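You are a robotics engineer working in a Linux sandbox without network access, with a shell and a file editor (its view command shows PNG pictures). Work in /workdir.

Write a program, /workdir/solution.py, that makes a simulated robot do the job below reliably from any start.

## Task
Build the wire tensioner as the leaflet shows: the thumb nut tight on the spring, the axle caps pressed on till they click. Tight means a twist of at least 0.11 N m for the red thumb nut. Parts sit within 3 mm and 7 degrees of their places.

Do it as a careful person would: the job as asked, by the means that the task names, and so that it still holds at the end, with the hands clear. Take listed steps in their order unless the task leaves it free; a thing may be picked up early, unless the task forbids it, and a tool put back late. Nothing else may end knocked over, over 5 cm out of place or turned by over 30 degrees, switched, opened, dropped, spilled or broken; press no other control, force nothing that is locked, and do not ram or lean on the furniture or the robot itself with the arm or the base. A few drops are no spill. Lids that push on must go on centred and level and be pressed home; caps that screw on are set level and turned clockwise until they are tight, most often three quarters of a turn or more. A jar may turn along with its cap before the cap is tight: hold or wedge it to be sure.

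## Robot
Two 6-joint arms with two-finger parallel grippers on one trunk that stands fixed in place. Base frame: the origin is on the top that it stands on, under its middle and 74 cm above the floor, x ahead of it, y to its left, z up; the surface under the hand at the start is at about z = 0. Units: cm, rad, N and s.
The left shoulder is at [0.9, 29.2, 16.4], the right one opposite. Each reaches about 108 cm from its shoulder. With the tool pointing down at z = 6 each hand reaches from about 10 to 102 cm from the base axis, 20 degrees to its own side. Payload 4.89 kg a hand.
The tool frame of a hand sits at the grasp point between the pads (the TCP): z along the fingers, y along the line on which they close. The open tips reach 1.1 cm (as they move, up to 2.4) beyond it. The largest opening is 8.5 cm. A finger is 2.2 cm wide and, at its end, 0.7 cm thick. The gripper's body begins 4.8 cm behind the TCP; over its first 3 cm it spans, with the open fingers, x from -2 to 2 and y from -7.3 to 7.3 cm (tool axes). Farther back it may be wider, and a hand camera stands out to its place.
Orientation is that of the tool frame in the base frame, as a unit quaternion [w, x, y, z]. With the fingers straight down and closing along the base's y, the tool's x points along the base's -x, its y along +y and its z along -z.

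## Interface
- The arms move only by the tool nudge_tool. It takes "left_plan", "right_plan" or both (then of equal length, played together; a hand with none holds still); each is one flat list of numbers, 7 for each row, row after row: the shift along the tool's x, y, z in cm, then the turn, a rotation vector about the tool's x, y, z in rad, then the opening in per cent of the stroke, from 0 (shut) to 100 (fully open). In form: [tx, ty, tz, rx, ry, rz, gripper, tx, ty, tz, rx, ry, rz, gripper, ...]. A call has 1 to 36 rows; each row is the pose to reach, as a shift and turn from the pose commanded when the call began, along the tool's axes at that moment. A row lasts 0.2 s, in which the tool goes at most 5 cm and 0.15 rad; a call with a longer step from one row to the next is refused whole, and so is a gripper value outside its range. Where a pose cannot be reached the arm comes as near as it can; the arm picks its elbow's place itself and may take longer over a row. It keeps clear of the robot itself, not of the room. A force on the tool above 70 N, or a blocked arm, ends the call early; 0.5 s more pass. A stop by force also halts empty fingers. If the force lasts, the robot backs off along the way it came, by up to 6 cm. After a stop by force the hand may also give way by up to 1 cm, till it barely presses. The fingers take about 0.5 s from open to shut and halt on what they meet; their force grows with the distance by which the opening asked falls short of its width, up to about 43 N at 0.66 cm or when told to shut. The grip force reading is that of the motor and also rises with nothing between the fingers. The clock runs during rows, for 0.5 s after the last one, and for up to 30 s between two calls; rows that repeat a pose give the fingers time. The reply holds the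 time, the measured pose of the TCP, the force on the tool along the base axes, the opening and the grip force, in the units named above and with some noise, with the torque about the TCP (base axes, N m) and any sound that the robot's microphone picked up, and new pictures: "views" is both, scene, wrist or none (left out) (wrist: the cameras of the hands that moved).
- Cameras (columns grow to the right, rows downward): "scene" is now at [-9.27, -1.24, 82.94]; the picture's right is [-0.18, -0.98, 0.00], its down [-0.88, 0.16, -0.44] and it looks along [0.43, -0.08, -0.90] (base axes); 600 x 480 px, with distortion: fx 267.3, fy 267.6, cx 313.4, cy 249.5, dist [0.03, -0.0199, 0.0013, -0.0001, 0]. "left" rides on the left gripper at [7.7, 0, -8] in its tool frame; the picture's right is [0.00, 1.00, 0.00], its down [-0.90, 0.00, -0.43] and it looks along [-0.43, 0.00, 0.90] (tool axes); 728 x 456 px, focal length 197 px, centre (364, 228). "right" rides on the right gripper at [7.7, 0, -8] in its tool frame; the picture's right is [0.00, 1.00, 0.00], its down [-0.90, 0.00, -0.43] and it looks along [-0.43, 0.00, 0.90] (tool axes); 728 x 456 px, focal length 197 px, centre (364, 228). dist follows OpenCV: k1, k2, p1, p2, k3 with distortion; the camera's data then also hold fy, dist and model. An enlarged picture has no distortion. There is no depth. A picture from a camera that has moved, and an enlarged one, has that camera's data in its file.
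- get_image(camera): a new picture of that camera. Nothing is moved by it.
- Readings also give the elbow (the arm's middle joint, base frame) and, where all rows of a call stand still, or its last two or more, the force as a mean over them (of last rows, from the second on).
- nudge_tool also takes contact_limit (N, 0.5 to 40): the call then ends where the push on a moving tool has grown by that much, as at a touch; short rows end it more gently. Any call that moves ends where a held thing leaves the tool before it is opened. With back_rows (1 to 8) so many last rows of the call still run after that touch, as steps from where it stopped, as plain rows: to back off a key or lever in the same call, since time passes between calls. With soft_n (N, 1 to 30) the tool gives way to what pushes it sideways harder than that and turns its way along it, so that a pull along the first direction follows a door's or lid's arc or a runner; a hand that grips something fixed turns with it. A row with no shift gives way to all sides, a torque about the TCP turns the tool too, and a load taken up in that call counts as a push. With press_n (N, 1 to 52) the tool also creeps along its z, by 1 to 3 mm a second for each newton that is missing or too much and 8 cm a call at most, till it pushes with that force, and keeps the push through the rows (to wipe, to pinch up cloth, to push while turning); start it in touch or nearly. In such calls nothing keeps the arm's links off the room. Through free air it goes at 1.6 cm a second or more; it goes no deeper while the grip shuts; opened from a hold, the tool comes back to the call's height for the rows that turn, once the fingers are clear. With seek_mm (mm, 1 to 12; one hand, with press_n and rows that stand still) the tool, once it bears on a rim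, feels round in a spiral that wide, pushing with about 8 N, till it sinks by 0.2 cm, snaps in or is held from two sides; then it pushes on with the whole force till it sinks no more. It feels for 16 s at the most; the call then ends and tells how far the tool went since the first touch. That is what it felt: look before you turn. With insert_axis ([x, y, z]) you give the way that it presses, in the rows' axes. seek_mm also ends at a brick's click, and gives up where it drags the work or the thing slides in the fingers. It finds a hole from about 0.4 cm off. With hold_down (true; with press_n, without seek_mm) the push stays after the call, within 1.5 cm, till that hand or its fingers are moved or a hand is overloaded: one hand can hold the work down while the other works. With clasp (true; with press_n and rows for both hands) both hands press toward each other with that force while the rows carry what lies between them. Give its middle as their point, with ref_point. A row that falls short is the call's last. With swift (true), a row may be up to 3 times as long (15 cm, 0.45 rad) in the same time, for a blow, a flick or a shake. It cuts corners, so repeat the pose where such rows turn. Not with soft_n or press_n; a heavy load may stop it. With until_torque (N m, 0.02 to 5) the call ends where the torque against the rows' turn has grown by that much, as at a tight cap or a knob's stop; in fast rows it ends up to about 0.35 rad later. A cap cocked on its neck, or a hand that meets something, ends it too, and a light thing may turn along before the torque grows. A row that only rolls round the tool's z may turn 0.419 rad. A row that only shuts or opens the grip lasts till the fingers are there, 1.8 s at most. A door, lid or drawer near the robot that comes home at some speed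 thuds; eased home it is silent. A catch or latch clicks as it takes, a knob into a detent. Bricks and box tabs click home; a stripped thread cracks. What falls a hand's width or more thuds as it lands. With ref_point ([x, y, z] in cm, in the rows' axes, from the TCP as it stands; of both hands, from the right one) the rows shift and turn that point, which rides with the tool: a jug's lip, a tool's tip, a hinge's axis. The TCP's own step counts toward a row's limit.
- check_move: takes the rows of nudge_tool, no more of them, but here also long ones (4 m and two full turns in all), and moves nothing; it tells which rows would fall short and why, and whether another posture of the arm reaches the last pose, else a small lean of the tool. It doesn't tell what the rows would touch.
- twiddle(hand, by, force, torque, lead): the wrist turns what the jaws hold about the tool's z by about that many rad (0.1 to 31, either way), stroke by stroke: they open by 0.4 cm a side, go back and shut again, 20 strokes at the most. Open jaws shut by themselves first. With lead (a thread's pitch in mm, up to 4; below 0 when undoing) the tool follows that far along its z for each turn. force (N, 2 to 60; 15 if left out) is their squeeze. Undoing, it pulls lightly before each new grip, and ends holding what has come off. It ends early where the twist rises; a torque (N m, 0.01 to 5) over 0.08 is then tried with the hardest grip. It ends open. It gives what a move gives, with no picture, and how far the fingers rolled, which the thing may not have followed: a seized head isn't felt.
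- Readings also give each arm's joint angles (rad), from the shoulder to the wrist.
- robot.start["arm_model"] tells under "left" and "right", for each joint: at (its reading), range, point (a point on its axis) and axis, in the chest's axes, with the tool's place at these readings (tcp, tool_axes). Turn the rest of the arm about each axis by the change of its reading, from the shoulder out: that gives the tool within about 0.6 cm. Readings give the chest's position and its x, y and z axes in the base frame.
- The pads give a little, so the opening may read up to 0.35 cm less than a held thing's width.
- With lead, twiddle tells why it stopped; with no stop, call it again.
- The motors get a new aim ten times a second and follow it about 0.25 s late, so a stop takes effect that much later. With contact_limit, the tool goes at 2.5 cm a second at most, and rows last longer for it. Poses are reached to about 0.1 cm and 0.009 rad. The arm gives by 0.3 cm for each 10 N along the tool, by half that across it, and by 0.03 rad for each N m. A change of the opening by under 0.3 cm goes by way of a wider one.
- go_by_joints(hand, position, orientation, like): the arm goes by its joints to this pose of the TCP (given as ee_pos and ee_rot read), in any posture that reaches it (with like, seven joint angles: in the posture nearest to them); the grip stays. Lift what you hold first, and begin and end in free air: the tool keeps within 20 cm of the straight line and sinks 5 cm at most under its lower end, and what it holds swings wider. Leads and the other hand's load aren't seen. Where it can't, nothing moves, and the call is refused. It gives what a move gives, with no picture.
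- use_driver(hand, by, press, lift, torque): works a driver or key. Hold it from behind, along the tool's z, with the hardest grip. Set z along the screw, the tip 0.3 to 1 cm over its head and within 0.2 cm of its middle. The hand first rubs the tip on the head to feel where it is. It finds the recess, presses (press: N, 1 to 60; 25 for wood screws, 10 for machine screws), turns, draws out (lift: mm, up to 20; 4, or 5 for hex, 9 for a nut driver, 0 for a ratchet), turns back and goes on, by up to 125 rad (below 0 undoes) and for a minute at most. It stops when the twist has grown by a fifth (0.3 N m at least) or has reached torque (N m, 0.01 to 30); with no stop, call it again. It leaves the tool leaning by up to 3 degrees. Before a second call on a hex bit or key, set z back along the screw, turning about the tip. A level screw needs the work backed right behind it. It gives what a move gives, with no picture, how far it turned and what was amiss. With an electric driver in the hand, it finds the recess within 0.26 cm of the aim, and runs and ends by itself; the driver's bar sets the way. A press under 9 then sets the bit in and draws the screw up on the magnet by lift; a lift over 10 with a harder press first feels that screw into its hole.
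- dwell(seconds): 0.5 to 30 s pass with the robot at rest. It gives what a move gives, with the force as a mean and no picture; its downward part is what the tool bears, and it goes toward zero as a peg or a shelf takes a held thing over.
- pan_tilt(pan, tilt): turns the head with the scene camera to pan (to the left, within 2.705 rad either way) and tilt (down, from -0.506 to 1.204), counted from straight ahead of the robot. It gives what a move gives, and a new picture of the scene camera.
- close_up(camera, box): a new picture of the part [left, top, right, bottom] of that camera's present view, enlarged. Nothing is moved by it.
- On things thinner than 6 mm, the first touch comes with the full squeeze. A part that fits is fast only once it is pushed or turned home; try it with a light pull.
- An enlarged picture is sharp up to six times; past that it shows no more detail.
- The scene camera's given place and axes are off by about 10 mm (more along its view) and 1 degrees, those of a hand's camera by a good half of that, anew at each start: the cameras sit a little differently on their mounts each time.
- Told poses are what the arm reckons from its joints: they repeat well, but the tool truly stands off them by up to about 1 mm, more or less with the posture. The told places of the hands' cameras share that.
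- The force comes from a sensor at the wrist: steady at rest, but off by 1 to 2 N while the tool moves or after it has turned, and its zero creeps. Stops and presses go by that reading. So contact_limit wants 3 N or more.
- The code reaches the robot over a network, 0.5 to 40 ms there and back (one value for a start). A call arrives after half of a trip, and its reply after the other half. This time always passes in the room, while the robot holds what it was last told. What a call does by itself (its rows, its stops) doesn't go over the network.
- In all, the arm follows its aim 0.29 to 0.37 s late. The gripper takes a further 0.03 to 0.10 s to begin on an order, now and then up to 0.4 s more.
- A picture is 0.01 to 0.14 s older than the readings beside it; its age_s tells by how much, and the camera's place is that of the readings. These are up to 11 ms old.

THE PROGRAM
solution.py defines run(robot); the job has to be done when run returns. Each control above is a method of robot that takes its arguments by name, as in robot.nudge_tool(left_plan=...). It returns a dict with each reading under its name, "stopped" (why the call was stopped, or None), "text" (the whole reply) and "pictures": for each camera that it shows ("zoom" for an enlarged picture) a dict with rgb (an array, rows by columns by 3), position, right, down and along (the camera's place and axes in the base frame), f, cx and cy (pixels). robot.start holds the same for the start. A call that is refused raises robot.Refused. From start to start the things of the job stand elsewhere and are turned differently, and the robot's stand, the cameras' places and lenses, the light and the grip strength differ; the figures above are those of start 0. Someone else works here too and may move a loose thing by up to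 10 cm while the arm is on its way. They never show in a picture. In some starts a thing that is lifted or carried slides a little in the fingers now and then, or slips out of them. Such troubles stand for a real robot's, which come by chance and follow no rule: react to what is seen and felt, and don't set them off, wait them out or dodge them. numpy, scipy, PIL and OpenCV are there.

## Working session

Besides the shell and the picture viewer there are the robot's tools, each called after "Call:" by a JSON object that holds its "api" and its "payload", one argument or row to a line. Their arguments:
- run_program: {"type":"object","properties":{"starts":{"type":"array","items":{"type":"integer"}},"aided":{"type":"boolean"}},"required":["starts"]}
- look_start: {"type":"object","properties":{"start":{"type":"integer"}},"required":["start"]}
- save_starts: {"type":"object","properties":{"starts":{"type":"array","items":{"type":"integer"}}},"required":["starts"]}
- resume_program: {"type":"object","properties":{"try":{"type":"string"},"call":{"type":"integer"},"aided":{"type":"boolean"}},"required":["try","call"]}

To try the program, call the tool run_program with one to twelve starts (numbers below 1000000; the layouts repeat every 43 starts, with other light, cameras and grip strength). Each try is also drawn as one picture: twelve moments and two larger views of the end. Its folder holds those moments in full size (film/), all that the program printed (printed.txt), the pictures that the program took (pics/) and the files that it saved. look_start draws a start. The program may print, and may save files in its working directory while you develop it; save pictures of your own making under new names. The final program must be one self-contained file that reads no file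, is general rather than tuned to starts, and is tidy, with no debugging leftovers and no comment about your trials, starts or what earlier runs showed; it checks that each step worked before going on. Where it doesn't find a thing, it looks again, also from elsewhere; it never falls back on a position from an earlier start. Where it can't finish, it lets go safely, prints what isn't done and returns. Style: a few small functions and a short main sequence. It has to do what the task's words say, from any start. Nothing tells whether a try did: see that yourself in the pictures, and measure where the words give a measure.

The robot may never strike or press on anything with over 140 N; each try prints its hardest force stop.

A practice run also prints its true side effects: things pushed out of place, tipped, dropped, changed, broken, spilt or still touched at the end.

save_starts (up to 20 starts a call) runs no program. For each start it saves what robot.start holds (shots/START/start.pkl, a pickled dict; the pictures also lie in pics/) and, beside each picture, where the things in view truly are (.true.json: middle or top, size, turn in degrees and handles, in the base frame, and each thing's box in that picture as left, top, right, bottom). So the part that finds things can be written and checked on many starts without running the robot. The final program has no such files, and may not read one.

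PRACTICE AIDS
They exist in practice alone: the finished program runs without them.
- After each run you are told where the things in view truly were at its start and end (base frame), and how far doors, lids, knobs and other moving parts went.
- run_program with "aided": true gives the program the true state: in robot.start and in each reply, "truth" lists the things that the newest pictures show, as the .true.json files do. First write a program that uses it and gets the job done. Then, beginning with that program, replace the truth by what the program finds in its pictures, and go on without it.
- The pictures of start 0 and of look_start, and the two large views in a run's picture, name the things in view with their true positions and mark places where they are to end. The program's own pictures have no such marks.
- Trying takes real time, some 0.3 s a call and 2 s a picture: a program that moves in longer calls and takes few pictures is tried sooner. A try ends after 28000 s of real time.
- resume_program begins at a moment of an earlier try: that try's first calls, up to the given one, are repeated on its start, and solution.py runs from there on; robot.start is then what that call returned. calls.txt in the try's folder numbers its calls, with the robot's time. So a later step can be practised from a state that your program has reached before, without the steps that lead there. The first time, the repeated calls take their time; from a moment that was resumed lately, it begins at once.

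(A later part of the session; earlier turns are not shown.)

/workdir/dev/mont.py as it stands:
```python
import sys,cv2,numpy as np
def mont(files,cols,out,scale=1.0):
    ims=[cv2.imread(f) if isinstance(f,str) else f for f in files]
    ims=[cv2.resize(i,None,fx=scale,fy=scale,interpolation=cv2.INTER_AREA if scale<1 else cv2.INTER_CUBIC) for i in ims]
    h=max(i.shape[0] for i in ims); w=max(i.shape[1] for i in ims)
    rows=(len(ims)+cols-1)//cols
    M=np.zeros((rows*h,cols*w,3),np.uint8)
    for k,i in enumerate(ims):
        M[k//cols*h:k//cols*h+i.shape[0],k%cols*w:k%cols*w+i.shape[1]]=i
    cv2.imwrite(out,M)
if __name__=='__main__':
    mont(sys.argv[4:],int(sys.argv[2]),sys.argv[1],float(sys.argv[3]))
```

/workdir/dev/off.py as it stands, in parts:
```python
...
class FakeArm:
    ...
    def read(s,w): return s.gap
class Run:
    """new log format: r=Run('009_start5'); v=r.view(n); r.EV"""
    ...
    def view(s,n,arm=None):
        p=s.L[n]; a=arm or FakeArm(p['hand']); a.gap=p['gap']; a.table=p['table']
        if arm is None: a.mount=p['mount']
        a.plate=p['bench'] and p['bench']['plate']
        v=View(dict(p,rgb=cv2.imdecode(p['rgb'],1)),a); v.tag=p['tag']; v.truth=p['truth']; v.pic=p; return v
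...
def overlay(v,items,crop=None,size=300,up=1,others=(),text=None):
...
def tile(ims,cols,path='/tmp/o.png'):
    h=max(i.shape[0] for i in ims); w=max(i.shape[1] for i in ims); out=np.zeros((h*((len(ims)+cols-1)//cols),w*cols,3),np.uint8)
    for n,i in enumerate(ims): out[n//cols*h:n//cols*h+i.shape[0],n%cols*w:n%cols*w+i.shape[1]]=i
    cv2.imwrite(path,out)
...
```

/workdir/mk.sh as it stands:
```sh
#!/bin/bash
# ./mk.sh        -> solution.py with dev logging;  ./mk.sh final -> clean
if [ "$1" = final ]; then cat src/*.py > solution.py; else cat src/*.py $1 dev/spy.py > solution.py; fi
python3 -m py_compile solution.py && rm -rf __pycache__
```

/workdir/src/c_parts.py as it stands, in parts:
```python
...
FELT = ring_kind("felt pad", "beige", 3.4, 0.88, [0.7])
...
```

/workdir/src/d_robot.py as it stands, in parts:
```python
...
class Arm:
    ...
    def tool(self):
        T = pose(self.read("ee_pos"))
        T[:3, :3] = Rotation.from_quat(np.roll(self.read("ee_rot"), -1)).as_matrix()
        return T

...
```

Call:
{"api": "run_program", "payload": {
  "starts": [21,22,27,28,32,33,34,35],
  "aided": true
}}

```text
start 21: the program ran to its end; ended at 828 s after 439 calls; force stops 0; side effects: none; picture: runs/024_start21/film.png
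truly, at the start (base frame, cm): felt pad middle [26.8, 30.6, 1.3], turned 168.0 degrees; felt pad middle [28.7, 22.6, 1.3], turned 132.0 degrees; pressure disc middle [12.0, 3.8, 0.6], turned 23.0 degrees; brake spring middle [35.4, 10.5, 0.9], turned 8.0 degrees; large wire pulley middle [12.2, -13.1, 0.6], turned -39.0 degrees; small wire pulley middle [29.3, -5.3, 1.4], turned 162.0 degrees; wire guide middle [23.2, -8.8, 2.6], turned -19.0 degrees; axle cap middle [7.0, 7.7, 0.8], turned 36.0 degrees; axle cap middle [22.5, -26.6, 0.8], turned 71.0 degrees; tensioner leaflet middle [53.0, 9.6, 13.3], turned -95.0 degrees; varnish tin middle [64.0, 62.0, 6.0], turned -78.0 degrees; pulley board middle [27.0, -12.5, 1.1], turned -90.0 degrees; brake board middle [26.2, 32.0, 0.8], turned -100.0 degrees; tensioner plate middle [27.0, 9.0, 4.1], turned -90.0 degrees; grease tin middle [66.0, -41.0, 3.0], turned -78.0 degrees
truly, at the end (base frame, cm): felt pad middle [28.3, 12.0, 3.5], turned 170.0 degrees; felt pad middle [28.3, 12.0, 2.6], turned 127.0 degrees; pressure disc middle [28.4, 12.1, 4.6], turned 7.0 degrees; brake spring middle [28.4, 12.0, 6.1], turned 19.0 degrees; large wire pulley middle [25.1, 6.9, 3.0], turned -110.0 degrees; small wire pulley middle [29.2, 3.4, 3.0], turned -176.0 degrees; wire guide middle [24.6, 15.7, 3.4], turned -90.0 degrees; red thumb nut middle [28.4, 12.1, 7.6], turned -52.0 degrees; axle cap middle [29.2, 3.5, 4.5], turned 76.0 degrees; axle cap middle [25.2, 6.9, 4.5], turned 98.0 degrees; pulley board middle [27.0, -12.5, 1.1], turned -90.0 degrees; tensioner plate middle [27.0, 9.1, 4.1], turned -90.0 degrees; tensioner leaflet middle [53.0, 9.6, 13.3], turned -95.0 degrees
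setback: the axle cap has been moved
the wire tensioner is built

start 22: the program ran to its end; ended at 796 s after 406 calls; force stops 0; side effects: none; picture: runs/024_start22/film.png
truly, at the start (base frame, cm): felt pad middle [39.4, 28.5, 0.5], turned 58.0 degrees; felt pad middle [28.9, 21.7, 1.3], turned -54.0 degrees; pressure disc middle [11.8, 10.5, 0.6], turned -147.0 degrees; brake spring middle [7.7, 21.2, 0.9], turned -167.0 degrees; large wire pulley middle [26.9, -32.7, 0.6], turned -170.0 degrees; wire guide middle [31.7, -19.8, 1.8], turned -40.0 degrees; red thumb nut middle [14.8, 27.8, 1.5], turned -140.0 degrees; axle cap middle [31.5, 10.0, 0.8], turned -138.0 degrees; tensioner leaflet middle [46.1, 2.6, 13.3], turned -86.0 degrees; grease tin middle [61.0, -46.0, 3.0], turned -78.0 degrees; flux tin middle [54.0, -54.0, 1.8], turned -78.0 degrees; pulley board middle [22.0, -17.5, 1.1], turned -90.0 degrees; brake board middle [22.0, 25.5, 0.8], turned -90.0 degrees
truly, at the end (base frame, cm): felt pad middle [23.3, 7.1, 2.6], turned 56.0 degrees; felt pad middle [23.4, 7.1, 3.5], turned -59.0 degrees; pressure disc middle [23.4, 7.1, 4.6], turned -163.0 degrees; brake spring middle [23.5, 7.1, 6.1], turned 164.0 degrees; large wire pulley middle [20.2, 1.9, 3.0], turned -172.0 degrees; small wire pulley middle [24.1, -1.5, 3.0], turned -146.0 degrees; wire guide middle [19.7, 10.7, 3.4], turned -90.0 degrees; red thumb nut middle [23.4, 7.1, 7.6], turned 160.0 degrees; axle cap middle [20.1, 1.9, 4.5], turned 135.0 degrees; axle cap middle [24.1, -1.6, 4.5], turned -158.0 degrees; tensioner leaflet middle [46.1, 2.6, 13.3], turned -86.0 degrees; tensioner plate middle [22.0, 4.1, 4.1], turned -91.0 degrees; pulley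 board middle [22.0, -17.5, 1.1], turned -90.0 degrees
the wire tensioner is built

start 27: the program ran to its end; ended at 732 s after 377 calls; force stops 0; side effects: none; picture: runs/024_start27/film.png
truly, at the start (base frame, cm): felt pad middle [35.1, 27.4, 1.3], turned -26.0 degrees; felt pad middle [17.5, 18.0, 0.5], turned 81.0 degrees; pressure disc middle [39.5, 10.8, 0.6], turned 13.0 degrees; brake spring middle [26.6, 16.4, 1.7], turned 115.0 degrees; large wire pulley middle [13.7, 3.8, 0.6], turned -105.0 degrees; small wire pulley middle [29.0, -13.9, 1.4], turned 153.0 degrees; wire guide middle [35.4, -1.6, 1.8], turned 62.0 degrees; axle cap middle [16.8, -8.1, 0.8], turned 57.0 degrees; axle cap middle [15.4, 12.0, 0.8], turned -124.0 degrees; tensioner leaflet middle [53.2, 3.0, 13.3], turned -91.0 degrees; varnish tin middle [64.0, 57.0, 6.0], turned -78.0 degrees; pulley board middle [29.2, -17.1, 1.1], turned -85.0 degrees; tensioner plate middle [27.0, 4.0, 4.1], turned -90.0 degrees; brake board middle [29.4, 24.8, 0.8], turned -91.0 degrees
truly, at the end (base frame, cm): felt pad middle [28.4, 7.1, 3.5], turned -33.0 degrees; felt pad middle [28.5, 7.0, 2.6], turned 62.0 degrees; pressure disc middle [28.4, 7.1, 4.6], turned 24.0 degrees; brake spring middle [28.5, 7.1, 6.1], turned 106.0 degrees; large wire pulley middle [25.2, 1.8, 3.0], turned -69.0 degrees; small wire pulley middle [29.2, -1.5, 3.0], turned 141.0 degrees; wire guide middle [24.7, 10.7, 3.4], turned 90.0 degrees; red thumb nut middle [28.4, 7.0, 7.6], turned -173.0 degrees; axle cap middle [29.2, -1.6, 4.5], turned 55.0 degrees; axle cap middle [25.2, 1.8, 4.5], turned -142.0 degrees; tensioner plate middle [27.0, 4.0, 4.1], turned -90.0 degrees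; tensioner leaflet middle [53.2, 3.0, 13.3], turned -91.0 degrees; pulley board middle [29.2, -17.1, 1.1], turned -85.0 degrees; brake board middle [29.4, 24.8, 0.8], turned -91.0 degrees
the wire tensioner is built

start 28: the program ran to its end; ended at 350 s after 203 calls; force stops 0; side effects: none; picture: runs/024_start28/film.png
truly, at the start (base frame, cm): felt pad middle [17.6, 27.2, 1.3], turned 153.0 degrees; felt pad middle [7.1, 6.3, 0.5], turned 125.0 degrees; pressure disc middle [31.9, 27.5, 1.1], turned -177.0 degrees; brake spring middle [23.3, 33.9, 1.7], turned -48.0 degrees; large wire pulley middle [31.5, 15.8, 0.6], turned -11.0 degrees; small wire pulley middle [7.2, 13.8, 0.6], turned -168.0 degrees; wire guide middle [14.8, -0.1, 2.6], turned 107.0 degrees; red thumb nut middle [35.4, 41.6, 0.7], turned -49.0 degrees; axle cap middle [29.5, -23.0, 0.8], turned -161.0 degrees; axle cap middle [12.9, 13.4, 0.8], turned -41.0 degrees; tensioner leaflet middle [46.9, 16.6, 13.3], turned -95.0 degrees; tensioner plate middle [22.0, 14.0, 4.1], turned -90.0 degrees; pulley board middle [20.9, -9.7, 1.1], turned -88.0 degrees; brake board middle [22.0, 35.5, 0.8], turned -90.0 degrees
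truly, at the end (base frame, cm): felt pad middle [36.5, -17.9, 2.9], turned 25.0 degrees; felt pad middle [36.6, -17.9, 3.8], turned -22.0 degrees; pressure disc middle [31.9, 27.5, 1.1], turned -177.0 degrees; brake spring middle [23.3, 33.9, 1.7], turned -48.0 degrees; large wire pulley middle [31.5, 15.8, 0.6], turned -11.0 degrees; small wire pulley middle [7.2, 13.8, 0.6], turned -168.0 degrees; wire guide middle [41.5, -16.4, 3.5], turned -30.0 degrees; red thumb nut middle [35.4, 41.6, 0.7], turned -49.0 degrees; axle cap middle [29.5, -23.0, 0.8], turned -161.0 degrees; axle cap middle [12.9, 13.4, 0.8], turned -41.0 degrees; tensioner leaflet middle [48.4, 16.2, 13.3], turned -90.0 degrees; pulley board middle [20.9, -9.7, 1.1], turned -88.0 degrees; tensioner plate middle [34.6, -15.1, 4.5], turned 150.0 degrees
setback: the felt pad is not held as it should be
setback: the plate is not where it was
setback: the plate is not where it was
setback: the right arm finds no way
setback: the right arm finds no way
setback: the right arm finds no way
setback: the right arm finds no way
not done: felt pad, pressure disc, spring, thumb nut, large pulley, small pulley, axle cap, axle cap

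start 32: the program ran to its end; ended at 883 s after 459 calls; force stops 0; side effects: none; picture: runs/024_start32/film.png
truly, at the start (base frame, cm): felt pad middle [34.8, 14.3, 1.3], turned 122.0 degrees; felt pad middle [28.8, 19.9, 1.3], turned 43.0 degrees; pressure disc middle [12.5, 7.6, 0.6], turned 5.0 degrees; brake spring middle [35.7, -1.0, 0.9], turned -2.0 degrees; large wire pulley middle [19.9, -21.8, 1.4], turned -125.0 degrees; small wire pulley middle [46.2, -28.5, 0.6], turned 68.0 degrees; wire guide middle [39.7, -11.6, 1.8], turned 23.0 degrees; red thumb nut middle [19.8, 26.7, 1.2], turned -13.0 degrees; axle cap middle [39.0, 6.2, 0.8], turned 23.0 degrees; tensioner leaflet middle [53.3, -1.0, 13.3], turned -94.0 degrees; grease tin middle [66.0, -51.0, 3.0], turned -78.0 degrees; varnish tin middle [64.0, 52.0, 6.0], turned -78.0 degrees; flux tin middle [59.0, -59.0, 1.8], turned -78.0 degrees; pulley board middle [25.1, -25.3, 1.1], turned -88.0 degrees
truly, at the end (base frame, cm): felt pad middle [28.4, 1.9, 2.6], turned 108.0 degrees; felt pad middle [28.3, 1.9, 3.5], turned 26.0 degrees; pressure disc middle [28.4, 1.9, 4.6], turned -12.0 degrees; brake spring middle [28.3, 1.9, 6.1], turned 3.0 degrees; large wire pulley middle [25.1, -3.3, 3.0], turned -95.0 degrees; small wire pulley middle [29.1, -6.7, 3.0], turned 97.0 degrees; wire guide middle [24.6, 5.6, 3.4], turned 90.0 degrees; red thumb nut middle [28.4, 1.9, 7.6], turned -60.0 degrees; axle cap middle [25.1, -3.3, 4.5], turned 30.0 degrees; axle cap middle [29.1, -6.7, 4.5], turned -42.0 degrees; tensioner plate middle [27.0, -1.1, 4.1], turned -91.0 degrees; tensioner leaflet middle [53.3, -1.0, 13.3], turned -94.0 degrees; pulley board middle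 [25.1, -25.3, 1.1], turned -88.0 degrees; brake board middle [29.5, 20.9, 0.8], turned -85.0 degrees
setback: the wire guide is not held as it should be
setback: the axle cap has been moved
setback: the axle cap has been moved
the wire tensioner is built

start 33: the program ran to its end; ended at 801 s after 418 calls; force stops 0; side effects: none; picture: runs/024_start33/film.png
truly, at the start (base frame, cm): felt pad middle [12.1, 23.0, 0.5], turned 67.0 degrees; felt pad middle [13.8, 5.9, 0.5], turned -51.0 degrees; pressure disc middle [36.1, 5.9, 0.6], turned 172.0 degrees; large wire pulley middle [42.5, -24.5, 0.6], turned 83.0 degrees; small wire pulley middle [23.4, -9.7, 1.4], turned 148.0 degrees; wire guide middle [34.3, -19.0, 2.6], turned -115.0 degrees; axle cap middle [22.1, -23.1, 0.7], turned 178.0 degrees; tensioner leaflet middle [51.5, 10.0, 13.3], turned -93.0 degrees; grease tin middle [66.0, -41.0, 3.0], turned -78.0 degrees; flux tin middle [59.0, -49.0, 1.8], turned -78.0 degrees; varnish tin middle [64.0, 62.0, 6.0], turned -78.0 degrees; brake board middle [27.6, 31.6, 0.8], turned -91.0 degrees
truly, at the end (base frame, cm): felt pad middle [28.4, 12.0, 2.6], turned 44.0 degrees; felt pad middle [28.3, 12.1, 3.5], turned -78.0 degrees; pressure disc middle [28.4, 12.1, 4.6], turned -173.0 degrees; brake spring middle [28.4, 12.1, 6.1], turned -49.0 degrees; large wire pulley middle [25.2, 6.8, 3.0], turned 48.0 degrees; small wire pulley middle [29.2, 3.5, 3.0], turned 176.0 degrees; wire guide middle [24.5, 15.6, 3.4], turned -88.0 degrees; red thumb nut middle [28.3, 12.1, 7.6], turned -144.0 degrees; axle cap middle [25.2, 6.9, 4.5], turned -70.0 degrees; axle cap middle [29.2, 3.5, 4.5], turned -177.0 degrees; pulley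 board middle [28.5, -12.2, 1.1], turned -92.0 degrees; tensioner plate middle [27.0, 9.1, 4.1], turned -90.0 degrees; tensioner leaflet middle [51.5, 10.0, 13.3], turned -93.0 degrees
the wire tensioner is built

start 34: the program ran to its end; ended at 780 s after 396 calls; force stops 0; side effects: none; picture: runs/024_start34/film.png
truly, at the start (base frame, cm): felt pad middle [37.5, 24.3, 1.3], turned 120.0 degrees; felt pad middle [19.7, 33.8, 0.5], turned -135.0 degrees; pressure disc middle [8.4, 4.8, 0.6], turned 167.0 degrees; brake spring middle [32.4, 36.3, 0.9], turned 41.0 degrees; large wire pulley middle [25.3, -36.9, 0.6], turned 176.0 degrees; small wire pulley middle [13.3, -10.1, 0.6], turned -42.0 degrees; wire guide middle [26.7, -12.7, 2.6], turned 8.0 degrees; red thumb nut middle [15.4, 4.5, 0.7], turned 107.0 degrees; axle cap middle [26.3, -19.7, 1.6], turned 42.0 degrees; axle cap middle [10.9, -20.9, 0.8], turned 112.0 degrees; tensioner leaflet middle [53.4, 0.5, 13.3], turned -93.0 degrees; grease tin middle [66.0, -51.0, 3.0], turned -78.0 degrees; flux tin middle [59.0, -59.0, 1.8], turned -78.0 degrees
truly, at the end (base frame, cm): felt pad middle [28.5, 2.0, 2.6], turned 112.0 degrees; felt pad middle [28.5, 2.1, 3.5], turned -154.0 degrees; pressure disc middle [28.5, 2.1, 4.6], turned 138.0 degrees; brake spring middle [28.5, 2.1, 6.1], turned 29.0 degrees; large wire pulley middle [25.3, -3.2, 3.0], turned 167.0 degrees; small wire pulley middle [29.2, -6.6, 3.0], turned -49.0 degrees; wire guide middle [24.7, 5.6, 3.4], turned 89.0 degrees; red thumb nut middle [28.4, 2.1, 7.6], turned 79.0 degrees; axle cap middle [29.2, -6.6, 4.5], turned 56.0 degrees; axle cap middle [25.2, -3.1, 4.5], turned 128.0 degrees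; tensioner plate middle [27.0, -0.9, 4.1], turned -90.0 degrees; tensioner leaflet middle [53.4, 0.5, 13.3], turned -93.0 degrees; pulley board middle [27.0, -22.5, 1.1], turned -90.0 degrees; brake board middle [29.5, 19.2, 0.8], turned -85.0 degrees
setback: there is no way to take the pressure disc
the wire tensioner is built

start 35: the program ran to its end; ended at 768 s after 397 calls; force stops 0; side effects: none; picture: runs/024_start35/film.png
truly, at the start (base frame, cm): felt pad middle [26.6, 24.8, 1.3], turned 89.0 degrees; felt pad middle [12.7, 15.8, 0.5], turned 42.0 degrees; pressure disc middle [10.2, 8.3, 0.6], turned 166.0 degrees; brake spring middle [33.2, 42.2, 0.9], turned -132.0 degrees; large wire pulley middle [10.0, 0.9, 0.6], turned 131.0 degrees; small wire pulley middle [18.4, -18.6, 1.4], turned 109.0 degrees; wire guide middle [22.8, -15.3, 2.6], turned 86.0 degrees; red thumb nut middle [36.3, 16.0, 0.7], turned -12.0 degrees; axle cap middle [26.2, -7.7, 1.6], turned -12.0 degrees; axle cap middle [25.7, -28.9, 0.8], turned 92.0 degrees; tensioner leaflet middle [51.9, 7.5, 13.3], turned -85.0 degrees; varnish tin middle [64.0, 62.0, 6.0], turned -78.0 degrees; pulley board middle [26.5, -14.7, 1.1], turned -87.0 degrees; grease tin middle [66.0, -41.0, 3.0], turned -78.0 degrees
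truly, at the end (base frame, cm): felt pad middle [28.3, 12.1, 3.5], turned 86.0 degrees; felt pad middle [28.3, 12.0, 2.6], turned 22.0 degrees; pressure disc middle [28.3, 12.1, 4.6], turned 143.0 degrees; brake spring middle [28.4, 12.1, 6.1], turned -146.0 degrees; large wire pulley middle [25.1, 6.9, 3.0], turned 49.0 degrees; small wire pulley middle [29.1, 3.4, 3.0], turned -111.0 degrees; wire guide middle [24.5, 15.6, 3.4], turned 90.0 degrees; red thumb nut middle [28.3, 12.0, 7.6], turned -38.0 degrees; axle cap middle [25.2, 6.8, 4.5], turned 8.0 degrees; axle cap middle [29.2, 3.4, 4.5], turned 120.0 degrees; tensioner plate middle [26.9, 9.0, 4.1], turned -90.0 degrees; pulley board middle [26.5, -14.7, 1.1], turned -87.0 degrees; tensioner leaflet middle [51.9, 7.5, 13.3], turned -85.0 degrees
the wire tensioner is built
```

```bash
cd /workdir; cat runs/024_start28/log.txt | cut -c1-260 | tail -70
```

```text
  9   27 use left
 34   71 calibrate left True [22.17 14.13  0.47] [22.15 14.03  0.  ] -1.573 [-0.33 -0.05  0.62] tip -0.06
 38   77 furniture [([22.2, 35.6], -90, 0.52), ([21.0, -9.6], -88, 0.58), ([47.0, 16.6], -95, 0.63)]
 50   87   renew #0 survey 12.0s axle cap 0.65 [ 29.8 -23.    1. ] tilt 17 err [ 0.33 -0.03  0.2 ] true tilt 0 | wire guide 0.50 [15.  -0.2  2.6] tilt 0 err [ 0.2  -0.07  0.  ] true tilt 0
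 55  105 use right
 80  150 calibrate right True [22.12 14.39  0.11] [21.94 13.96  0.  ] -1.573 [-0.15  0.29  0.14] tip -0.06
 84  157 furniture [([22.0, 35.5], -90, 0.55), ([20.8, -9.7], -88, 0.56), ([46.8, 16.5], -94, 0.55)]
 96  166   renew #1 survey 36.5s felt pad 0.72 [17.5 27.2  1.2] tilt 0 err [-0.06 -0.02 -0.06] true tilt 0 | thumb nut 0.70 [35.4 41.6  0.6] tilt 0 err [-0.02 -0.02 -0.07] true tilt 0 | axle cap 0.66 [12.8 13.4  0.8] tilt 0 err [-0.1 -0.   0. ] true tilt 0 | f
 96  166 ===== wire guide real 325
103  195   renew #2 inspect 11.4s wire guide 0.45 [14.7 -0.1  2.6] tilt 0 err [-0.11 -0.04  0.  ] true tilt 0
103  195   way ('right', 0) 0.9s
110  209   held 0.01 [ 0.    0.01 -0.  ] [-0.    0.02  0.  ] 0.33 pic 35 err [-0.12 -0.04  0.  ]
111  211   pick (array([0.05, 0.01, 2.63]), 'pitch 0', 'lean 0', 'gap', 0.99, 40.7)
114  214   held 0.00 [0. 0. 0.] [-0. -0. -0.] 0.45 pic 36 err [-0.05 -0.01  0.02]
115  214   plate [-0.01  0.  ] 0.001 0.55 pic 37
117  218     nudge_t ['contact_limit'] row 11 (right hand): touch [19.53, 20.58, 6.02]
117  218   in wire guide foot -0.01 post-part [-0.01  0.04 -0.  ]
120  221   plate [0. 0.] -0.001 0.53 pic 38
121  221   foot -0.1 0.50 pic 39
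121  221 ===== felt pad real 398
128  230   renew #3 inspect 5.1s felt pad 0.67 [17.5 27.1  1.2] tilt 0 err [-0.09 -0.05 -0.06] true tilt 0
128  230   way ('right', 0) 2.8s
135  244   held 0.01 [ 0.01 -0.01  0.  ] [0.   0.01 0.  ] 0.42 pic 43 err [ 0.11 -0.02  0.06]
136  246   pick (array([-0.03, -0.01,  2.1 ]), 'pitch 0', 'lean 0', 'gap', 3.35, 40.8)
139  248   held 0.00 [0. 0. 0.] [ 0.  0. -0.] 0.43 pic 44 err [ 0.1  -0.02  0.05]
140  248   plate [-0.01  0.01] -0.001 0.55 pic 45
142  255     nudge_t ['contact_limit'] row 29 (right hand): touch [23.23, 16.95, 4.73]
142  255   in felt pad foot -0.01 post-part [-0.02  0.03  0.  ]
145  259   plate [ 0.   -0.01] 0.000 0.50 pic 46
146  259   foot -0.05 0.50 pic 47
146  259 ===== felt pad real 459
152  265   renew #4 inspect 2.5s small pulley 0.69 [ 7.1 13.8  0.6] tilt 0 err [-0.05 -0.04  0.  ] true tilt 0 | felt pad 0.69 [7.  6.3 0.4] tilt 0 err [-0.12 -0.01 -0.06] true tilt 0
152  265   way ('right', 0) 4.0s
160  288   held 0.02 [-0.02 -0.01  0.01] [-0.  0. -0.] 0.48 pic 51 err [-0.03 -0.01  0.07]
161  290   pick (array([ 0.4 , -0.01,  2.37]), 'pitch 15', 'lean 14', 'gap', 3.35, 40.3)
164  293   held 0.00 [0. 0. 0.] [0. 0. 0.] 0.42 pic 52 err [-0.1  -0.06  0.12]
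165  293   plate [-0.01  0.  ] 0.000 0.60 pic 53
167  299     nudge_t ['contact_limit'] row 18 (right hand): touch [23.46, 16.59, 7.71]
167  299 !! TROUBLE in build/put_on : the felt pad is not held as it should be
170  306     nudge_t [] row 18 (right hand): the held thing left the tool [37.7, -21.42, 6.43]
170  306 !! TROUBLE in recover/put_aside/set_down/carry_over/travel : the right arm did not get there: stopped in row 18 (right hand): the held thing left the tool; the commanded pose is now the measured one
173  311 ===== felt pad real 552
178  316 !! TROUBLE in build/grip_on_post/over_post/foot_height/track_plate : the plate is not where it was
181  322 ===== felt pad real 568
186  328 !! TROUBLE in build/grip_on_post/over_post/foot_height/track_plate : the plate is not where it was
189  333 ===== felt pad real 584
189  333 !! TROUBLE in build/grip_on_post/over_post : the right arm finds no way
192  337 ===== felt pad real 588
192  337 !! TROUBLE in build/grip_on_post/over_post : the right arm finds no way
195  340 ===== felt pad real 591
195  340 !! TROUBLE in build/grip_on_post/over_post : the right arm finds no way
198  344 ===== felt pad real 595
198  344 !! TROUBLE in build/grip_on_post/over_post : the right arm finds no way
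203  350 END done 2 real 601 pics 58
```

View /workdir/runs/024_start28/film.png

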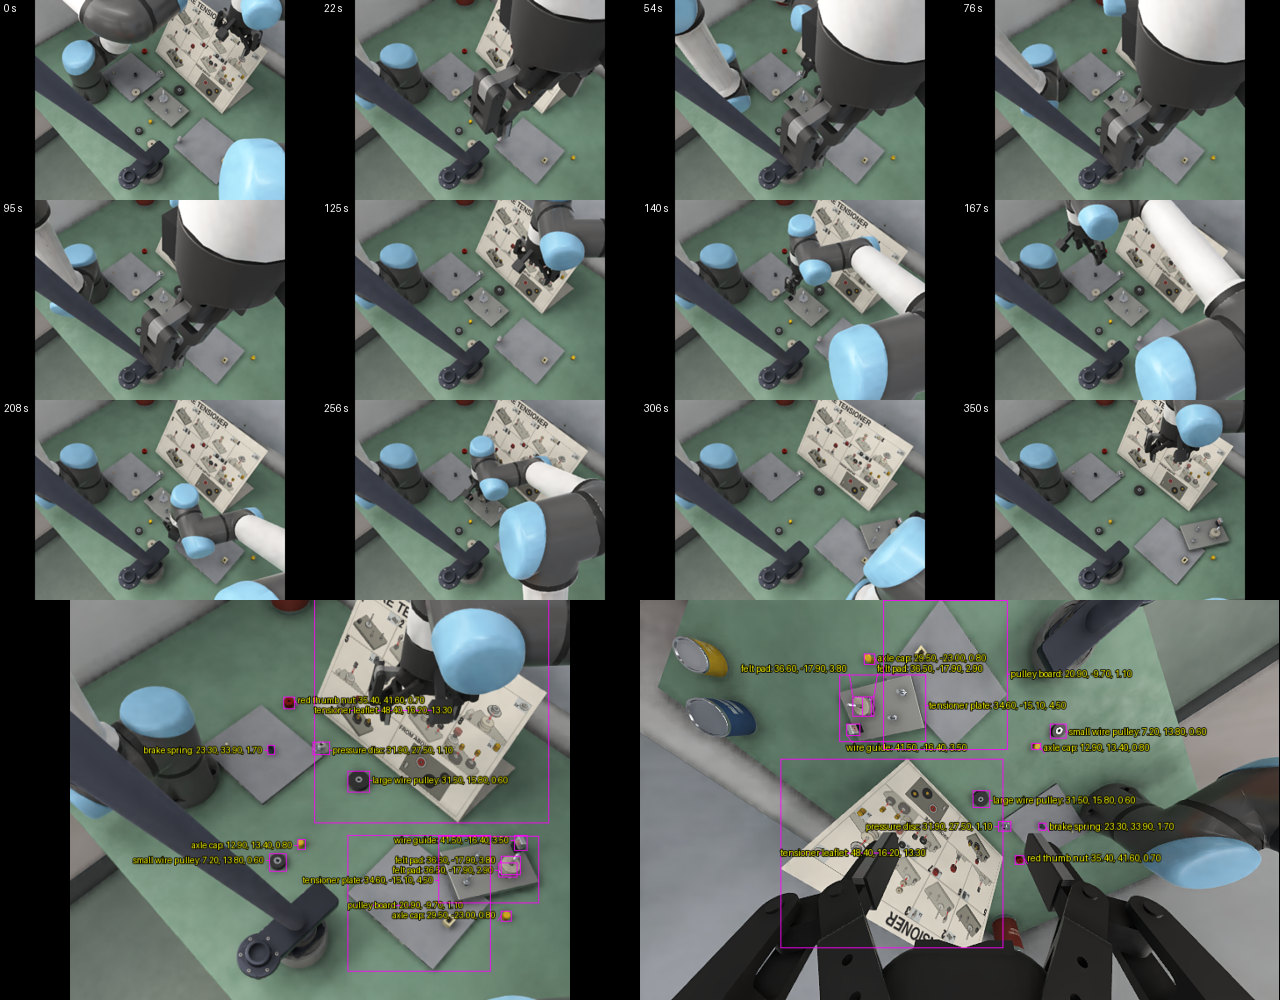

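```bash
cd /workdir; ls runs/024_start28; sed -n 163,174p runs/024_start28/calls.txt | cut -c1-700
```

```text
calls.txt
film
film.png
log.pkl
log.txt
pics
printed.txt
solution.py
163 293.8 s nudge_tool
164 293.8 s close_up
165 294.0 s close_up
166 295.2 s nudge_tool
167 299.2 s nudge_tool
168 301.7 s nudge_tool
169 302.2 s check_move
170 306.4 s nudge_tool
171 307.9 s nudge_tool
172 308.9 s nudge_tool
173 311.2 s nudge_tool
174 311.4 s check_move
```

```bash
cd /workdir; python3 dev/sm.py 024 2>&1 | cut -c1-220 | head -90
```

```text
## 024_start21 439  828 END done 10 real 1321 pics 142
    0 setup >L >R
    94 guide 0.45 f-0.1/0.47
    120 pad 0.67 fNone/0.40 fNone/0.39 fNone/0.38
    156 pad 0.64 held0.01/0.28 fNone/0.36 fNone/0.35 fNone/0.32
    192 disc 0.50 f-0.05/0.52
    217 spring 0.48 f-0.2/0.47
    242 nut 0.66 p44/l20 f0.6/0.75 f0.25/0.70 f0.0/0.70 f0.0/0.73
    284 pulley 0.64 f0.05/0.66
    309 pulley 0.63 f0.05/0.66
    334 cap >L 0.60 snap f0.1/0.61
    365 cap 0.57 
        !!376 fetch/pick_up : the axle cap has been moved
    379 cap fNone/0.34 none none survey 0.66 p30/l29 snap f0.0/0.64
## 024_start22 406  796 END done 10 real 1348 pics 128
    0 setup >L >R
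    94 guide 0.57 held0.03/0.32 held0.00/0.27 seek f-0.05/0.46
    121 pad 0.53 p14/l15 seek f-0.1/0.47
    148 pad 0.67 held0.03/0.31 held0.00/0.31 seek fNone/0.38 fNone/0.37 fNone/0.38
    186 disc 0.51 f0.05/0.54
    213 spring 0.50 held0.01/0.28 fNone/0.39 fNone/0.39 fNone/0.39
    252 nut 0.67 f0.65/0.77 f0.3/0.67 f0.05/0.68 f0.05/0.70
    294 pulley >L 0.58 f0.05/0.66
    323 pulley 0.63 p15/l14 SEEK? plate0.44 f-0.05/0.68
    351 cap 0.63 snap f0.15/0.65
    377 cap 0.61 snap f0.0/0.62
## 024_start27 377  732 END done 10 real 1231 pics 118
    0 setup >L >R
    94 guide 0.54 held0.10/0.30 held0.00/0.28 f-0.05/0.47
    122 pad 0.61 f0.15/0.47
    147 pad 0.56 f0.1/0.43
    174 disc 0.44 f0.0/0.52
    199 spring 0.52 f-0.05/0.52
    224 nut 0.69 f0.65/0.72 f0.35/0.68 f0.1/0.69 f0.15/0.76
    266 pulley 0.62 f0.05/0.68
    295 pulley 0.62 f-0.05/0.66
    320 cap 0.55 snap f0.05/0.65
    348 cap 0.56 snap f0.1/0.64
## 024_start28 203  350 END done 2 real 601 pics 58
    0 setup >L >R
    96 guide 0.45 f-0.1/0.50
    121 pad 0.67 f-0.05/0.50
    146 pad 0.69 p15/l14 
        !!167 put_on : the felt pad is not held as it should be LOST 
        !!170 recover/put_aside/set_down/carry_over/travel : the right arm did not get there: stopped in row 18 (right hand): the held thing left the tool; the commanded pose is now the measured one
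    173 pad 
        !!178 grip_on_post/over_post/foot_height/track_plate : the plate is not where it was
    181 pad 
        !!186 grip_on_post/over_post/foot_height/track_plate : the plate is not where it was
    189 pad 
        !!189 grip_on_post/over_post : the right arm finds no way
    192 pad 
        !!192 grip_on_post/over_post : the right arm finds no way
    195 pad 
        !!195 grip_on_post/over_post : the right arm finds no way
    198 pad 
        !!198 grip_on_post/over_post : the right arm finds no way
## 024_start32 459  883 END done 10 real 1377 pics 138
    0 setup >L >R
    94 guide 0.55 held0.00/0.31 
        !!114 put_on : the wire guide is not held as it should be
    117 guide f-0.05/0.49 f-0.05/0.47
    128 pad 0.67 held0.00/0.30 f-0.05/0.45
    154 pad 0.65 held0.01/0.30 fNone/0.33 fNone/0.33 fNone/0.33
    190 disc 0.56 f0.0/0.52
    214 spring 0.52 f0.0/0.57
    239 nut 0.78 p1/l30 f0.7/0.75 f0.25/0.68 f0.05/0.69
    276 pulley >L 0.52 f0.1/0.67
    305 pulley 0.62 >R 0.64 f-0.05/0.67
    345 cap 0.60 held0.04/0.31 snap f0.0/0.54
    372 cap 0.63 
        !!382 fetch/pick_up : the axle cap has been moved
    385 cap fNone/0.31 0.65 
        !!405 fetch/pick_up : the axle cap has been moved
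    408 cap fNone/0.31 0.63 >L 0.62 p30/l30 snap f-0.05/0.63
## 024_start33 418  801 END done 10 real 1316 pics 132
    0 setup >L >R
    94 guide 0.45 held0.03/0.31 f-0.05/0.44
    119 pad 0.63 f0.05/0.47
    144 pad 0.35BAD(err [-0.8  -1.3  -0.06] true tilt 1 t0) 0.64 fNone/0.41 f-0.15/0.42 fNone/0.38
    187 disc 0.57 f0.05/0.47
    212 spring 0.37 f0.25/0.54
    237 nut >L 0.66 f0.7/0.74 f0.35/0.72 f0.1/0.72 f0.05/0.73
    282 pulley 0.62 >R 0.58 f0.05/0.66
    318 pulley 0.60 f0.05/0.63
    345 cap 0.60 snap f0.1/0.60
    371 cap >L 0.55 p60/l29 plate0.43 plate0.42 f0.15/0.45 f0.1/0.56 snap f0.0/0.57
## 024_start34 396  779 END done 10 real 1325 pics 122
    0 setup >L >R
    94 guide 0.54 held0.00/0.27 SEEK? f-0.15/0.50
```

```bash
cd /workdir; cat dev/off.py | head -60; cat dev/mkres.py; python3 dev/sm.py 024 2>&1 | cut -c1-220 | tail -n +89
```

```text
import os
os.environ['OMP_NUM_THREADS']=os.environ['OPENBLAS_NUM_THREADS']='1'
import pickle,sys,glob,time
sys.path.insert(0,'/workdir/dev')
for f in sorted(glob.glob('/workdir/src/*.py')): exec(compile(open(f).read(),f,'exec'))
from mont import mont
cv2.setNumThreads(1)
np.set_printoptions(precision=3,suppress=True,linewidth=170)
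class FakeArm:
    def __init__(s,name): s.name=name; s.mount=np.eye(4); s.gap=8.5; s.side=SIDES[name]; s.held=None; s.opening=8.5
    def read(s,w): return s.gap
class Run:
    """new log format: r=Run('009_start5'); v=r.view(n); r.EV"""
    def __init__(s,name): s.L,s.EV=pickle.load(open('/workdir/runs/%s/log.pkl'%name,'rb'))
    def view(s,n,arm=None):
        p=s.L[n]; a=arm or FakeArm(p['hand']); a.gap=p['gap']; a.table=p['table']
        if arm is None: a.mount=p['mount']
        a.plate=p['bench'] and p['bench']['plate']
        v=View(dict(p,rgb=cv2.imdecode(p['rgb'],1)),a); v.tag=p['tag']; v.truth=p['truth']; v.pic=p; return v
def fixtures_of(b): return [Thing(PLATE,b['plate'])]+[Thing([BRAKE_BOARD,PULLEY_BOARD,LEAFLET][k],T) for k,T in b['furn']]
def fitted_of(b): return [Thing(s.kind,s.pose(b['plate'],s.seat)) for s in STEPS[:b['done']]]
def load(path):
    L,T=pickle.load(open(path,'rb')); arms={n:FakeArm(n) for n in SIDES}; V=[]
    for p in L:
        a=arms[p['hand']]; a.gap=p['gap']; v=View(p,a); v.tag=p.get('tag'); v.truth=p.get('truth'); v.pic=p; V.append(v)
    return V,T,arms
def overlay(v,items,crop=None,size=300,up=1,others=(),text=None):
    im=cv2.cvtColor(v.rgb.astype(np.uint8),cv2.COLOR_RGB2BGR)
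    if crop is not None:
        c=v.project(np.array(crop[0],float)); r=crop[1]*v.scale(np.array(crop[0],float)); up=size/(2*r); o=c-r
        im=cv2.warpAffine(im,np.array([[up,0,-o[0]*up],[0,up,-o[1]*up]]),(size,size),flags=cv2.INTER_CUBIC)
    else:
        o=np.zeros(2); im=cv2.warpAffine(im,np.array([[up,0,0],[0,up,0]],float),(int(728*up),int(456*up)),flags=cv2.INTER_CUBIC)
    for sh,T in items:
        for q in (drawn(sh,T,v,others)[1]-o)*up: cv2.circle(im,(int(q[0]*16),int(q[1]*16)),12,(255,0,255),-1,cv2.LINE_AA,4)
    if text: cv2.putText(im,text,(3,14),0,0.45,(0,0,0),3); cv2.putText(im,text,(3,14),0,0.45,(255,255,255),1)
    return im
def tile(ims,cols,path='/tmp/o.png'):
    h=max(i.shape[0] for i in ims); w=max(i.shape[1] for i in ims); out=np.zeros((h*((len(ims)+cols-1)//cols),w*cols,3),np.uint8)
    for n,i in enumerate(ims): out[n//cols*h:n//cols*h+i.shape[0],n%cols*w:n%cols*w+i.shape[1]]=i
    cv2.imwrite(path,out)
def ray(v,u,w): return v.camera[:3,:3]@np.array([*(np.array([u,w])-v.centre)/v.f,1])
def tri(obs):
    M=np.zeros((3,3));b=np.zeros(3)
    for v,u,w in obs:
        d=unit(ray(v,u,w)); P=np.eye(3)-np.outer(d,d); M+=P;b+=P@place_of(v.camera)
    return np.linalg.solve(M,b)
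KN={'felt pad':FELT,'brake spring':SPRING,'red thumb nut':NUT,'large wire pulley':LARGE_PULLEY,'small wire pulley':SMALL_PULLEY,'pressure disc':DISC,'axle cap':CAP,'wire guide':GUIDE}
def judge(found,T,quiet=False):
    out=[]
    for f in found:
        c=[t for t in T if KN.get(t['name']) is f.shape and norm(f.place-t['centre'])<2]
        if c: t=c[0]; out.append('  ok  %-14s %.2f err %s tilt %d/%d %s'%(f.shape.name,f.score,(f.place-t['centre']).round(2),np.degrees(tilt_of(f.T)),t['tilt'],'' if f.shape.is_round else 'yaw %d/%d'%(np.degrees(yaw_of(f.T)),t['yaw'])))
        else: out.append('  FALSE %-12s %.2f at %s tilt %d'%(f.shape.name,f.score,f.place.round(1),np.degrees(tilt_of(f.T))))
    return out
def replay(r,k,verbose=True):
    e=r.EV[k]; b=e['bench']; arm=None; vs=[]
    for n in e['views']:
        vs.append(r.view(n,arm)); arm=vs[0].arm
    fx=fixtures_of(b); kinds={s.kind for s in STEPS[b['done']:]}
"""python3 dev/mkres.py run call [retry] -> dev/_res.py : devrun that continues with the bench state as logged before that call"""
import sys,pickle,re,numpy as np
run,call=sys.argv[1],int(sys.argv[2]); L,EV=pickle.load(open('/workdir/runs/%s/log.pkl'%run,'rb'))
past=[p for p in L if p['call']<=call and p['bench']]; log=open('/workdir/runs/%s/log.txt'%run).read()
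A={}
for h in ('left','right'):
    p=([past[-1]]+[p for p in past if p['hand']==h])[-1]; A[h]=dict(mount=p['mount'].tolist(),table=p['table'].tolist(),plate=p['bench']['plate'].tolist(),tip=float((re.findall(r'calibrate %s True.*tip (\S+)'%h,log)+[-0.07])[0]))
p=past[-1]; b=p['bench']
S=dict(A=A,hand=p['hand'],furn=[(k,T.tolist()) for k,T in b['furn']],done=b['done'],loose=[(k,T.tolist(),float(s)) for k,T,s in b['loose']],held=p['held'] and (p['held'][0],p['held'][1].tolist()))
open('/workdir/dev/_res.py','w').write('''
STATE=%r
def restore(robot):
    bench=Bench(robot); S=STATE
    robot.start.setdefault('pictures',{})
    for a in bench.arms:
        s=S['A'][a.name]; a.mount,a.table,a.plate,a.near_error=np.array(s['mount']),np.array(s['table']),np.array(s['plate']),s['tip']; a.opening=a.read('finger_gap')
        robot.start['pictures'][a.name]=robot.get_image(camera=a.name)['pictures'][a.name]
        if a.name==S['hand']: bench.arm=a
    bench.furniture=[Thing([BRAKE_BOARD,PULLEY_BOARD,LEAFLET][k],np.array(T)) for k,T in S['furn']]
    bench.done=STEPS[:S['done']]; bench.loose=[Thing(KINDS[k],np.array(T),s) for k,T,s in S['loose']]
    bench.walls,bench.corners=([w.moved(pose(place_of(np.array(S['A']['left']['plate'])))) for w in Q] for Q in (WALLS,FAR_CORNERS))
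    if S['held'] and bench.arm.read('grip_force')>5: bench.arm.held=Thing(KINDS[S['held'][0]],np.array(S['held'][1]),0.55); bench.arm.span=bench.arm.read('finger_gap'); bench.arm.opening=0
    return bench
'''%S+open(sys.argv[3]).read())
    0 setup >L >R
    94 guide 0.54 held0.00/0.27 SEEK? f-0.15/0.50
    121 pad 0.67 held0.07/0.32 held0.00/0.26 seek f0.05/0.46
    148 pad 0.65 held0.02/0.31 held0.00/0.29 seek f0.05/0.54
    174 disc 0.55 
        !!181 fetch/best_way : there is no way to take the pressure disc
    184 disc fNone/0.26 0.55 p15/l14 f-0.15/0.46
    219 spring 0.51BAD(err [ 0.24 -0.11 -0.02] true tilt 0 t0) f-0.2/0.56
    244 nut 0.69 f0.65/0.77 f0.3/0.68 f-0.05/0.68 f0.05/0.80
    286 pulley >L 0.65 f0.0/0.65
    315 pulley 0.61 f0.05/0.67
    340 cap 0.59 snap f0.1/0.61
    367 cap 0.59 snap f0.0/0.59
## 024_start35 397  767 END done 10 real 1276 pics 125
    0 setup >L >R
    94 guide 0.48 f-0.1/0.48
    118 pad 0.71 f0.05/0.48
    143 pad 0.65 fNone/0.40 fNone/0.40 fNone/0.36
    178 disc 0.50 f0.1/0.46
    202 spring >L 0.49 >R 0.52 f-0.05/0.43
    244 nut 0.70 f0.6/0.74 f0.35/0.71 f0.1/0.70 f0.05/0.74
    285 pulley 0.65 p29/l29 f-0.05/0.66
    312 pulley >L 0.57 f-0.05/0.67
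    341 cap 0.57 snap f0.0/0.61
    368 cap 0.54 snap f0.05/0.59
```

```bash
cd /workdir; cat > /tmp/body.py <<'EOF'
def devrun(robot):
    print(robot.start['text'][:1500])
    p=robot.get_image(camera='right')['pictures']['right']
    cv2.imwrite('a.png',p['rgb'][...,::-1])
    p=robot.close_up(camera='right',box=[264,200,464,330])['pictures']['zoom']
    cv2.imwrite('b.png',p['rgb'][...,::-1])
EOF
./mk.sh /tmp/body.py; sed -n 100,125p runs/024_start32/log.txt | cut -c1-200; grep -n "" runs/024_start32/log.txt | sed -n 10,30p | cut -c1-200
```

```text
305  587 ===== small pulley real 985
312  600   renew #9 inspect 0.9s small pulley 0.62 [ 46.2 -28.5   0.6] tilt 0 err [0.02 0.02 0.  ] true tilt 0
312  600   way ('right', 0) 1.8s
317  617 use right
325  633   renew #10 inspect 0.9s small pulley 0.64 [ 46.1 -28.5   0.6] tilt 0 err [-0.14  0.01  0.  ] true tilt 0
325  633   way ('right', 0) 1.9s
333  653   held 0.09 [ 0.09 -0.01  0.  ] [ 0. -0.  0.] 0.47 pic 105 err [ 0.09 -0.05 -0.02]
334  654   pick (array([ 0.05, -0.01,  1.99]), 'pitch 0', 'lean 0', 'gap', 2.96, 43.6)
338  665   held 0.15 [ 0.    0.   -0.15] [ 0. -0.  0.] 0.40 pic 106 err [ 0.08  0.04 -0.03]
339  665   plate [-0.05  0.01] -0.001 0.55 pic 107
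341  669     nudge_t ['contact_limit'] row 14 (right hand): touch [29.18, -6.64, 4.89]
341  669   in small pulley foot 0.05 post-part [ 0.01 -0.04  0.  ]
344  672   plate [ 0.01 -0.01] -0.001 0.53 pic 108
345  672   foot -0.05 0.67 pic 109
345  672 ===== axle cap real 1093
352  682   renew #11 inspect 1.3s axle cap 0.60 [38.9  6.2  0.8] tilt 0 err [-0.06 -0.    0.  ] true tilt 0
352  682   way ('right', 0) 1.3s
359  693   held 0.04 [ 0.04  0.   -0.  ] [-0. -0. -0.] 0.31 pic 113 err [-0.03  0.05 -0.  ]
360  695   pick (array([0.06, 0.  , 1.81]), 'pitch 0', 'lean 0', 'gap', 1.41, 44.0)
363  698   held 0.00 [0. 0. 0.] [-0. -0. -0.] 0.37 pic 114 err [-0.04  0.01 -0.  ]
364  698   plate [-0.    0.01] 0.002 0.56 pic 115
366  701     nudge_t ['contact_limit'] row 8 (right hand): touch heard: snap [25.09, -3.18, 6.25]
366  701   in axle cap foot -0.05 post-part [ 0.02  0.09 -0.  ]
371  707   plate [-0.    0.06] -0.000 0.53 pic 116
372  707   foot 0.0 0.54 pic 117
372  707 ===== axle cap real 1147
10:101  180   renew #2 inspect 9.8s wire guide 0.55 [ 39.6 -11.7   1.8] tilt 0 err [-0.12 -0.1   0.  ] true tilt 0
11:101  180   way ('right', 0) 0.9s
12:108  195   held 0.02 [0.02 0.   0.  ] [-0.    0.02 -0.  ] 0.44 pic 35 err [ 0.16 -0.01 -0.  ]
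13:109  197   pick (array([0.03, 0.  , 2.64]), 'pitch 1', 'lean 0', 'gap', 2.0, 44.1)
14:112  202   held 0.00 [0. 0. 0.] [-0.  0.  0.] 0.31 pic 36 err [ 0.09 -0.01  0.01]
15:113  202   plate [0.04 0.04] 0.002 0.54 pic 37
16:114  203 !! TROUBLE in build/put_on : the wire guide is not held as it should be
17:117  207 ===== wire guide real 337
18:120  209   plate [-0.05  0.  ] -0.001 0.54 pic 38
19:121  209   foot -0.05 0.49 pic 39
20:124  213   in wire guide foot -0.05 post-part [-0.    0.03 -0.  ]
21:127  215   plate [0.02 0.01] -0.000 0.53 pic 41
22:128  215   foot -0.05 0.47 pic 42
23:128  215 ===== felt pad real 351
24:135  225   renew #3 inspect 3.5s felt pad 0.67 [34.7 14.3  1.2] tilt 0 err [-0.08 -0.02 -0.06] true tilt 0
25:135  225   way ('right', 0) 3.3s
26:142  236   held 0.04 [ 0.03 -0.02 -0.  ] [-0.   -0.01  0.  ] 0.41 pic 46 err [ 0.01 -0.03  0.06]
27:143  238   pick (array([ 0.03, -0.02,  2.23]), 'pitch 0', 'lean 0', 'gap', 3.4, 43.7)
28:146  240   held 0.00 [0. 0. 0.] [-0.  0.  0.] 0.30 pic 47 err [-0.   -0.07  0.13]
29:147  240   plate [ 0.01 -0.06] -0.003 0.60 pic 48
30:149  245     nudge_t ['contact_limit'] row 16 (right hand): touch [28.39, 1.89, 8.04]
```

Call:
{"api": "resume_program", "payload": {
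  "try": "024_start28",
  "call": 167,
  "aided": true
}}

```text
start 28: the program ran to its end; ended at 299 s after 2 calls; force stops 0; side effects: tensioner base is still touched; tensioner felt is still touched; picture: runs/025_start28/film.png
truly, at the start (base frame, cm): felt pad middle [17.6, 27.2, 1.3], turned 153.0 degrees; felt pad middle [7.1, 6.3, 0.5], turned 125.0 degrees; pressure disc middle [31.9, 27.5, 1.1], turned -177.0 degrees; brake spring middle [23.3, 33.9, 1.7], turned -48.0 degrees; large wire pulley middle [31.5, 15.8, 0.6], turned -11.0 degrees; small wire pulley middle [7.2, 13.8, 0.6], turned -168.0 degrees; wire guide middle [14.8, -0.1, 2.6], turned 107.0 degrees; red thumb nut middle [35.4, 41.6, 0.7], turned -49.0 degrees; axle cap middle [29.5, -23.0, 0.8], turned -161.0 degrees; axle cap middle [12.9, 13.4, 0.8], turned -41.0 degrees; tensioner leaflet middle [46.9, 16.6, 13.3], turned -95.0 degrees; tensioner plate middle [22.0, 14.0, 4.1], turned -90.0 degrees; pulley board middle [20.9, -9.7, 1.1], turned -88.0 degrees; brake board middle [22.0, 35.5, 0.8], turned -90.0 degrees
truly, at the end (base frame, cm): felt pad middle [23.5, 17.1, 2.7], turned 145.0 degrees; felt pad middle [23.5, 17.2, 4.8], turned 69.0 degrees; pressure disc middle [31.9, 27.5, 1.1], turned -177.0 degrees; brake spring middle [23.3, 33.9, 1.7], turned -48.0 degrees; large wire pulley middle [31.5, 15.8, 0.6], turned -11.0 degrees; small wire pulley middle [7.2, 13.8, 0.6], turned -168.0 degrees; wire guide middle [19.7, 20.7, 3.4], turned 90.0 degrees; red thumb nut middle [35.4, 41.6, 0.7], turned -49.0 degrees; axle cap middle [12.9, 13.4, 0.8], turned -41.0 degrees; tensioner plate middle [22.1, 14.2, 4.1], turned -90.0 degrees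; brake board middle [22.0, 35.5, 0.8], turned -90.0 degrees; tensioner leaflet middle [46.9, 16.6, 13.3], turned -95.0 degrees; pulley board middle [20.9, -9.7, 1.1], turned -88.0 degrees
t: 299.2
left_ee_pos: [-5.91, 19.08, 70.93]
left_ee_rot: [0.002, 0.68, 0.733, 0.002]
left_force: [-1.1, -0.9, 3.4]
left_ft_torque: [0.2, -0.2, 0.01]
left_finger_gap: 8.53
left_grip_force: 0.1
left_joint angles: [1.511, -0.061, 0.0, 0.449, 0.387, 1.576, 0.016]
left_elbow: [5.09, 44.6, 58.81]
right_ee_pos: [23.49, 16.57, 7.7]
right_ee_rot: [-0.013, 0.982, -0.132, -0.133]
right_force: [-3.0, -12.8, 4.2]
right_ft_torque: [-0.13, 0.09, 0.01]
right_finger_gap: 1.77
right_grip_force: 40.7
right_joint angles: [0.96, 0.449, 0.0, 1.737, 2.084, 1.323, -1.929]
right_elbow: [16.01, -26.49, 54.69]
right joints allow a turn about the tool's z of: [4.887, -1.047]
chest position: [-0.01, 0.0, 16.4]
chest axes: [[1.0, 0.0, 0.0], [0.0, 1.0, 0.0], [0.0, 0.0, 1.0]]
stopped in row 18 (right hand): the force on the tool changed by as much as was asked; the commanded pose now lies on the row's line, as far along as the tool got
```

```bash
cd /workdir; ls runs/025_start28; python3 - <<'EOF'
exec(open('/workdir/dev/off.py').read())
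r=Run('024_start28')
ims=[overlay(r.view(n),[(FELT,r.view(n).tool@r.L[n]['held'][1])] if r.L[n]['held'] else [],up=0.85) for n in (51,52)]
ims+=[cv2.resize(cv2.imread('/workdir/runs/025_start28/%s.png'%x),None,fx=.85,fy=.85) for x in 'ab']
tile(ims,2)
EOF
```

```text
a.png
b.png
calls.txt
film
film.png
log.pkl
log.txt
pics
printed.txt
solution.py
```

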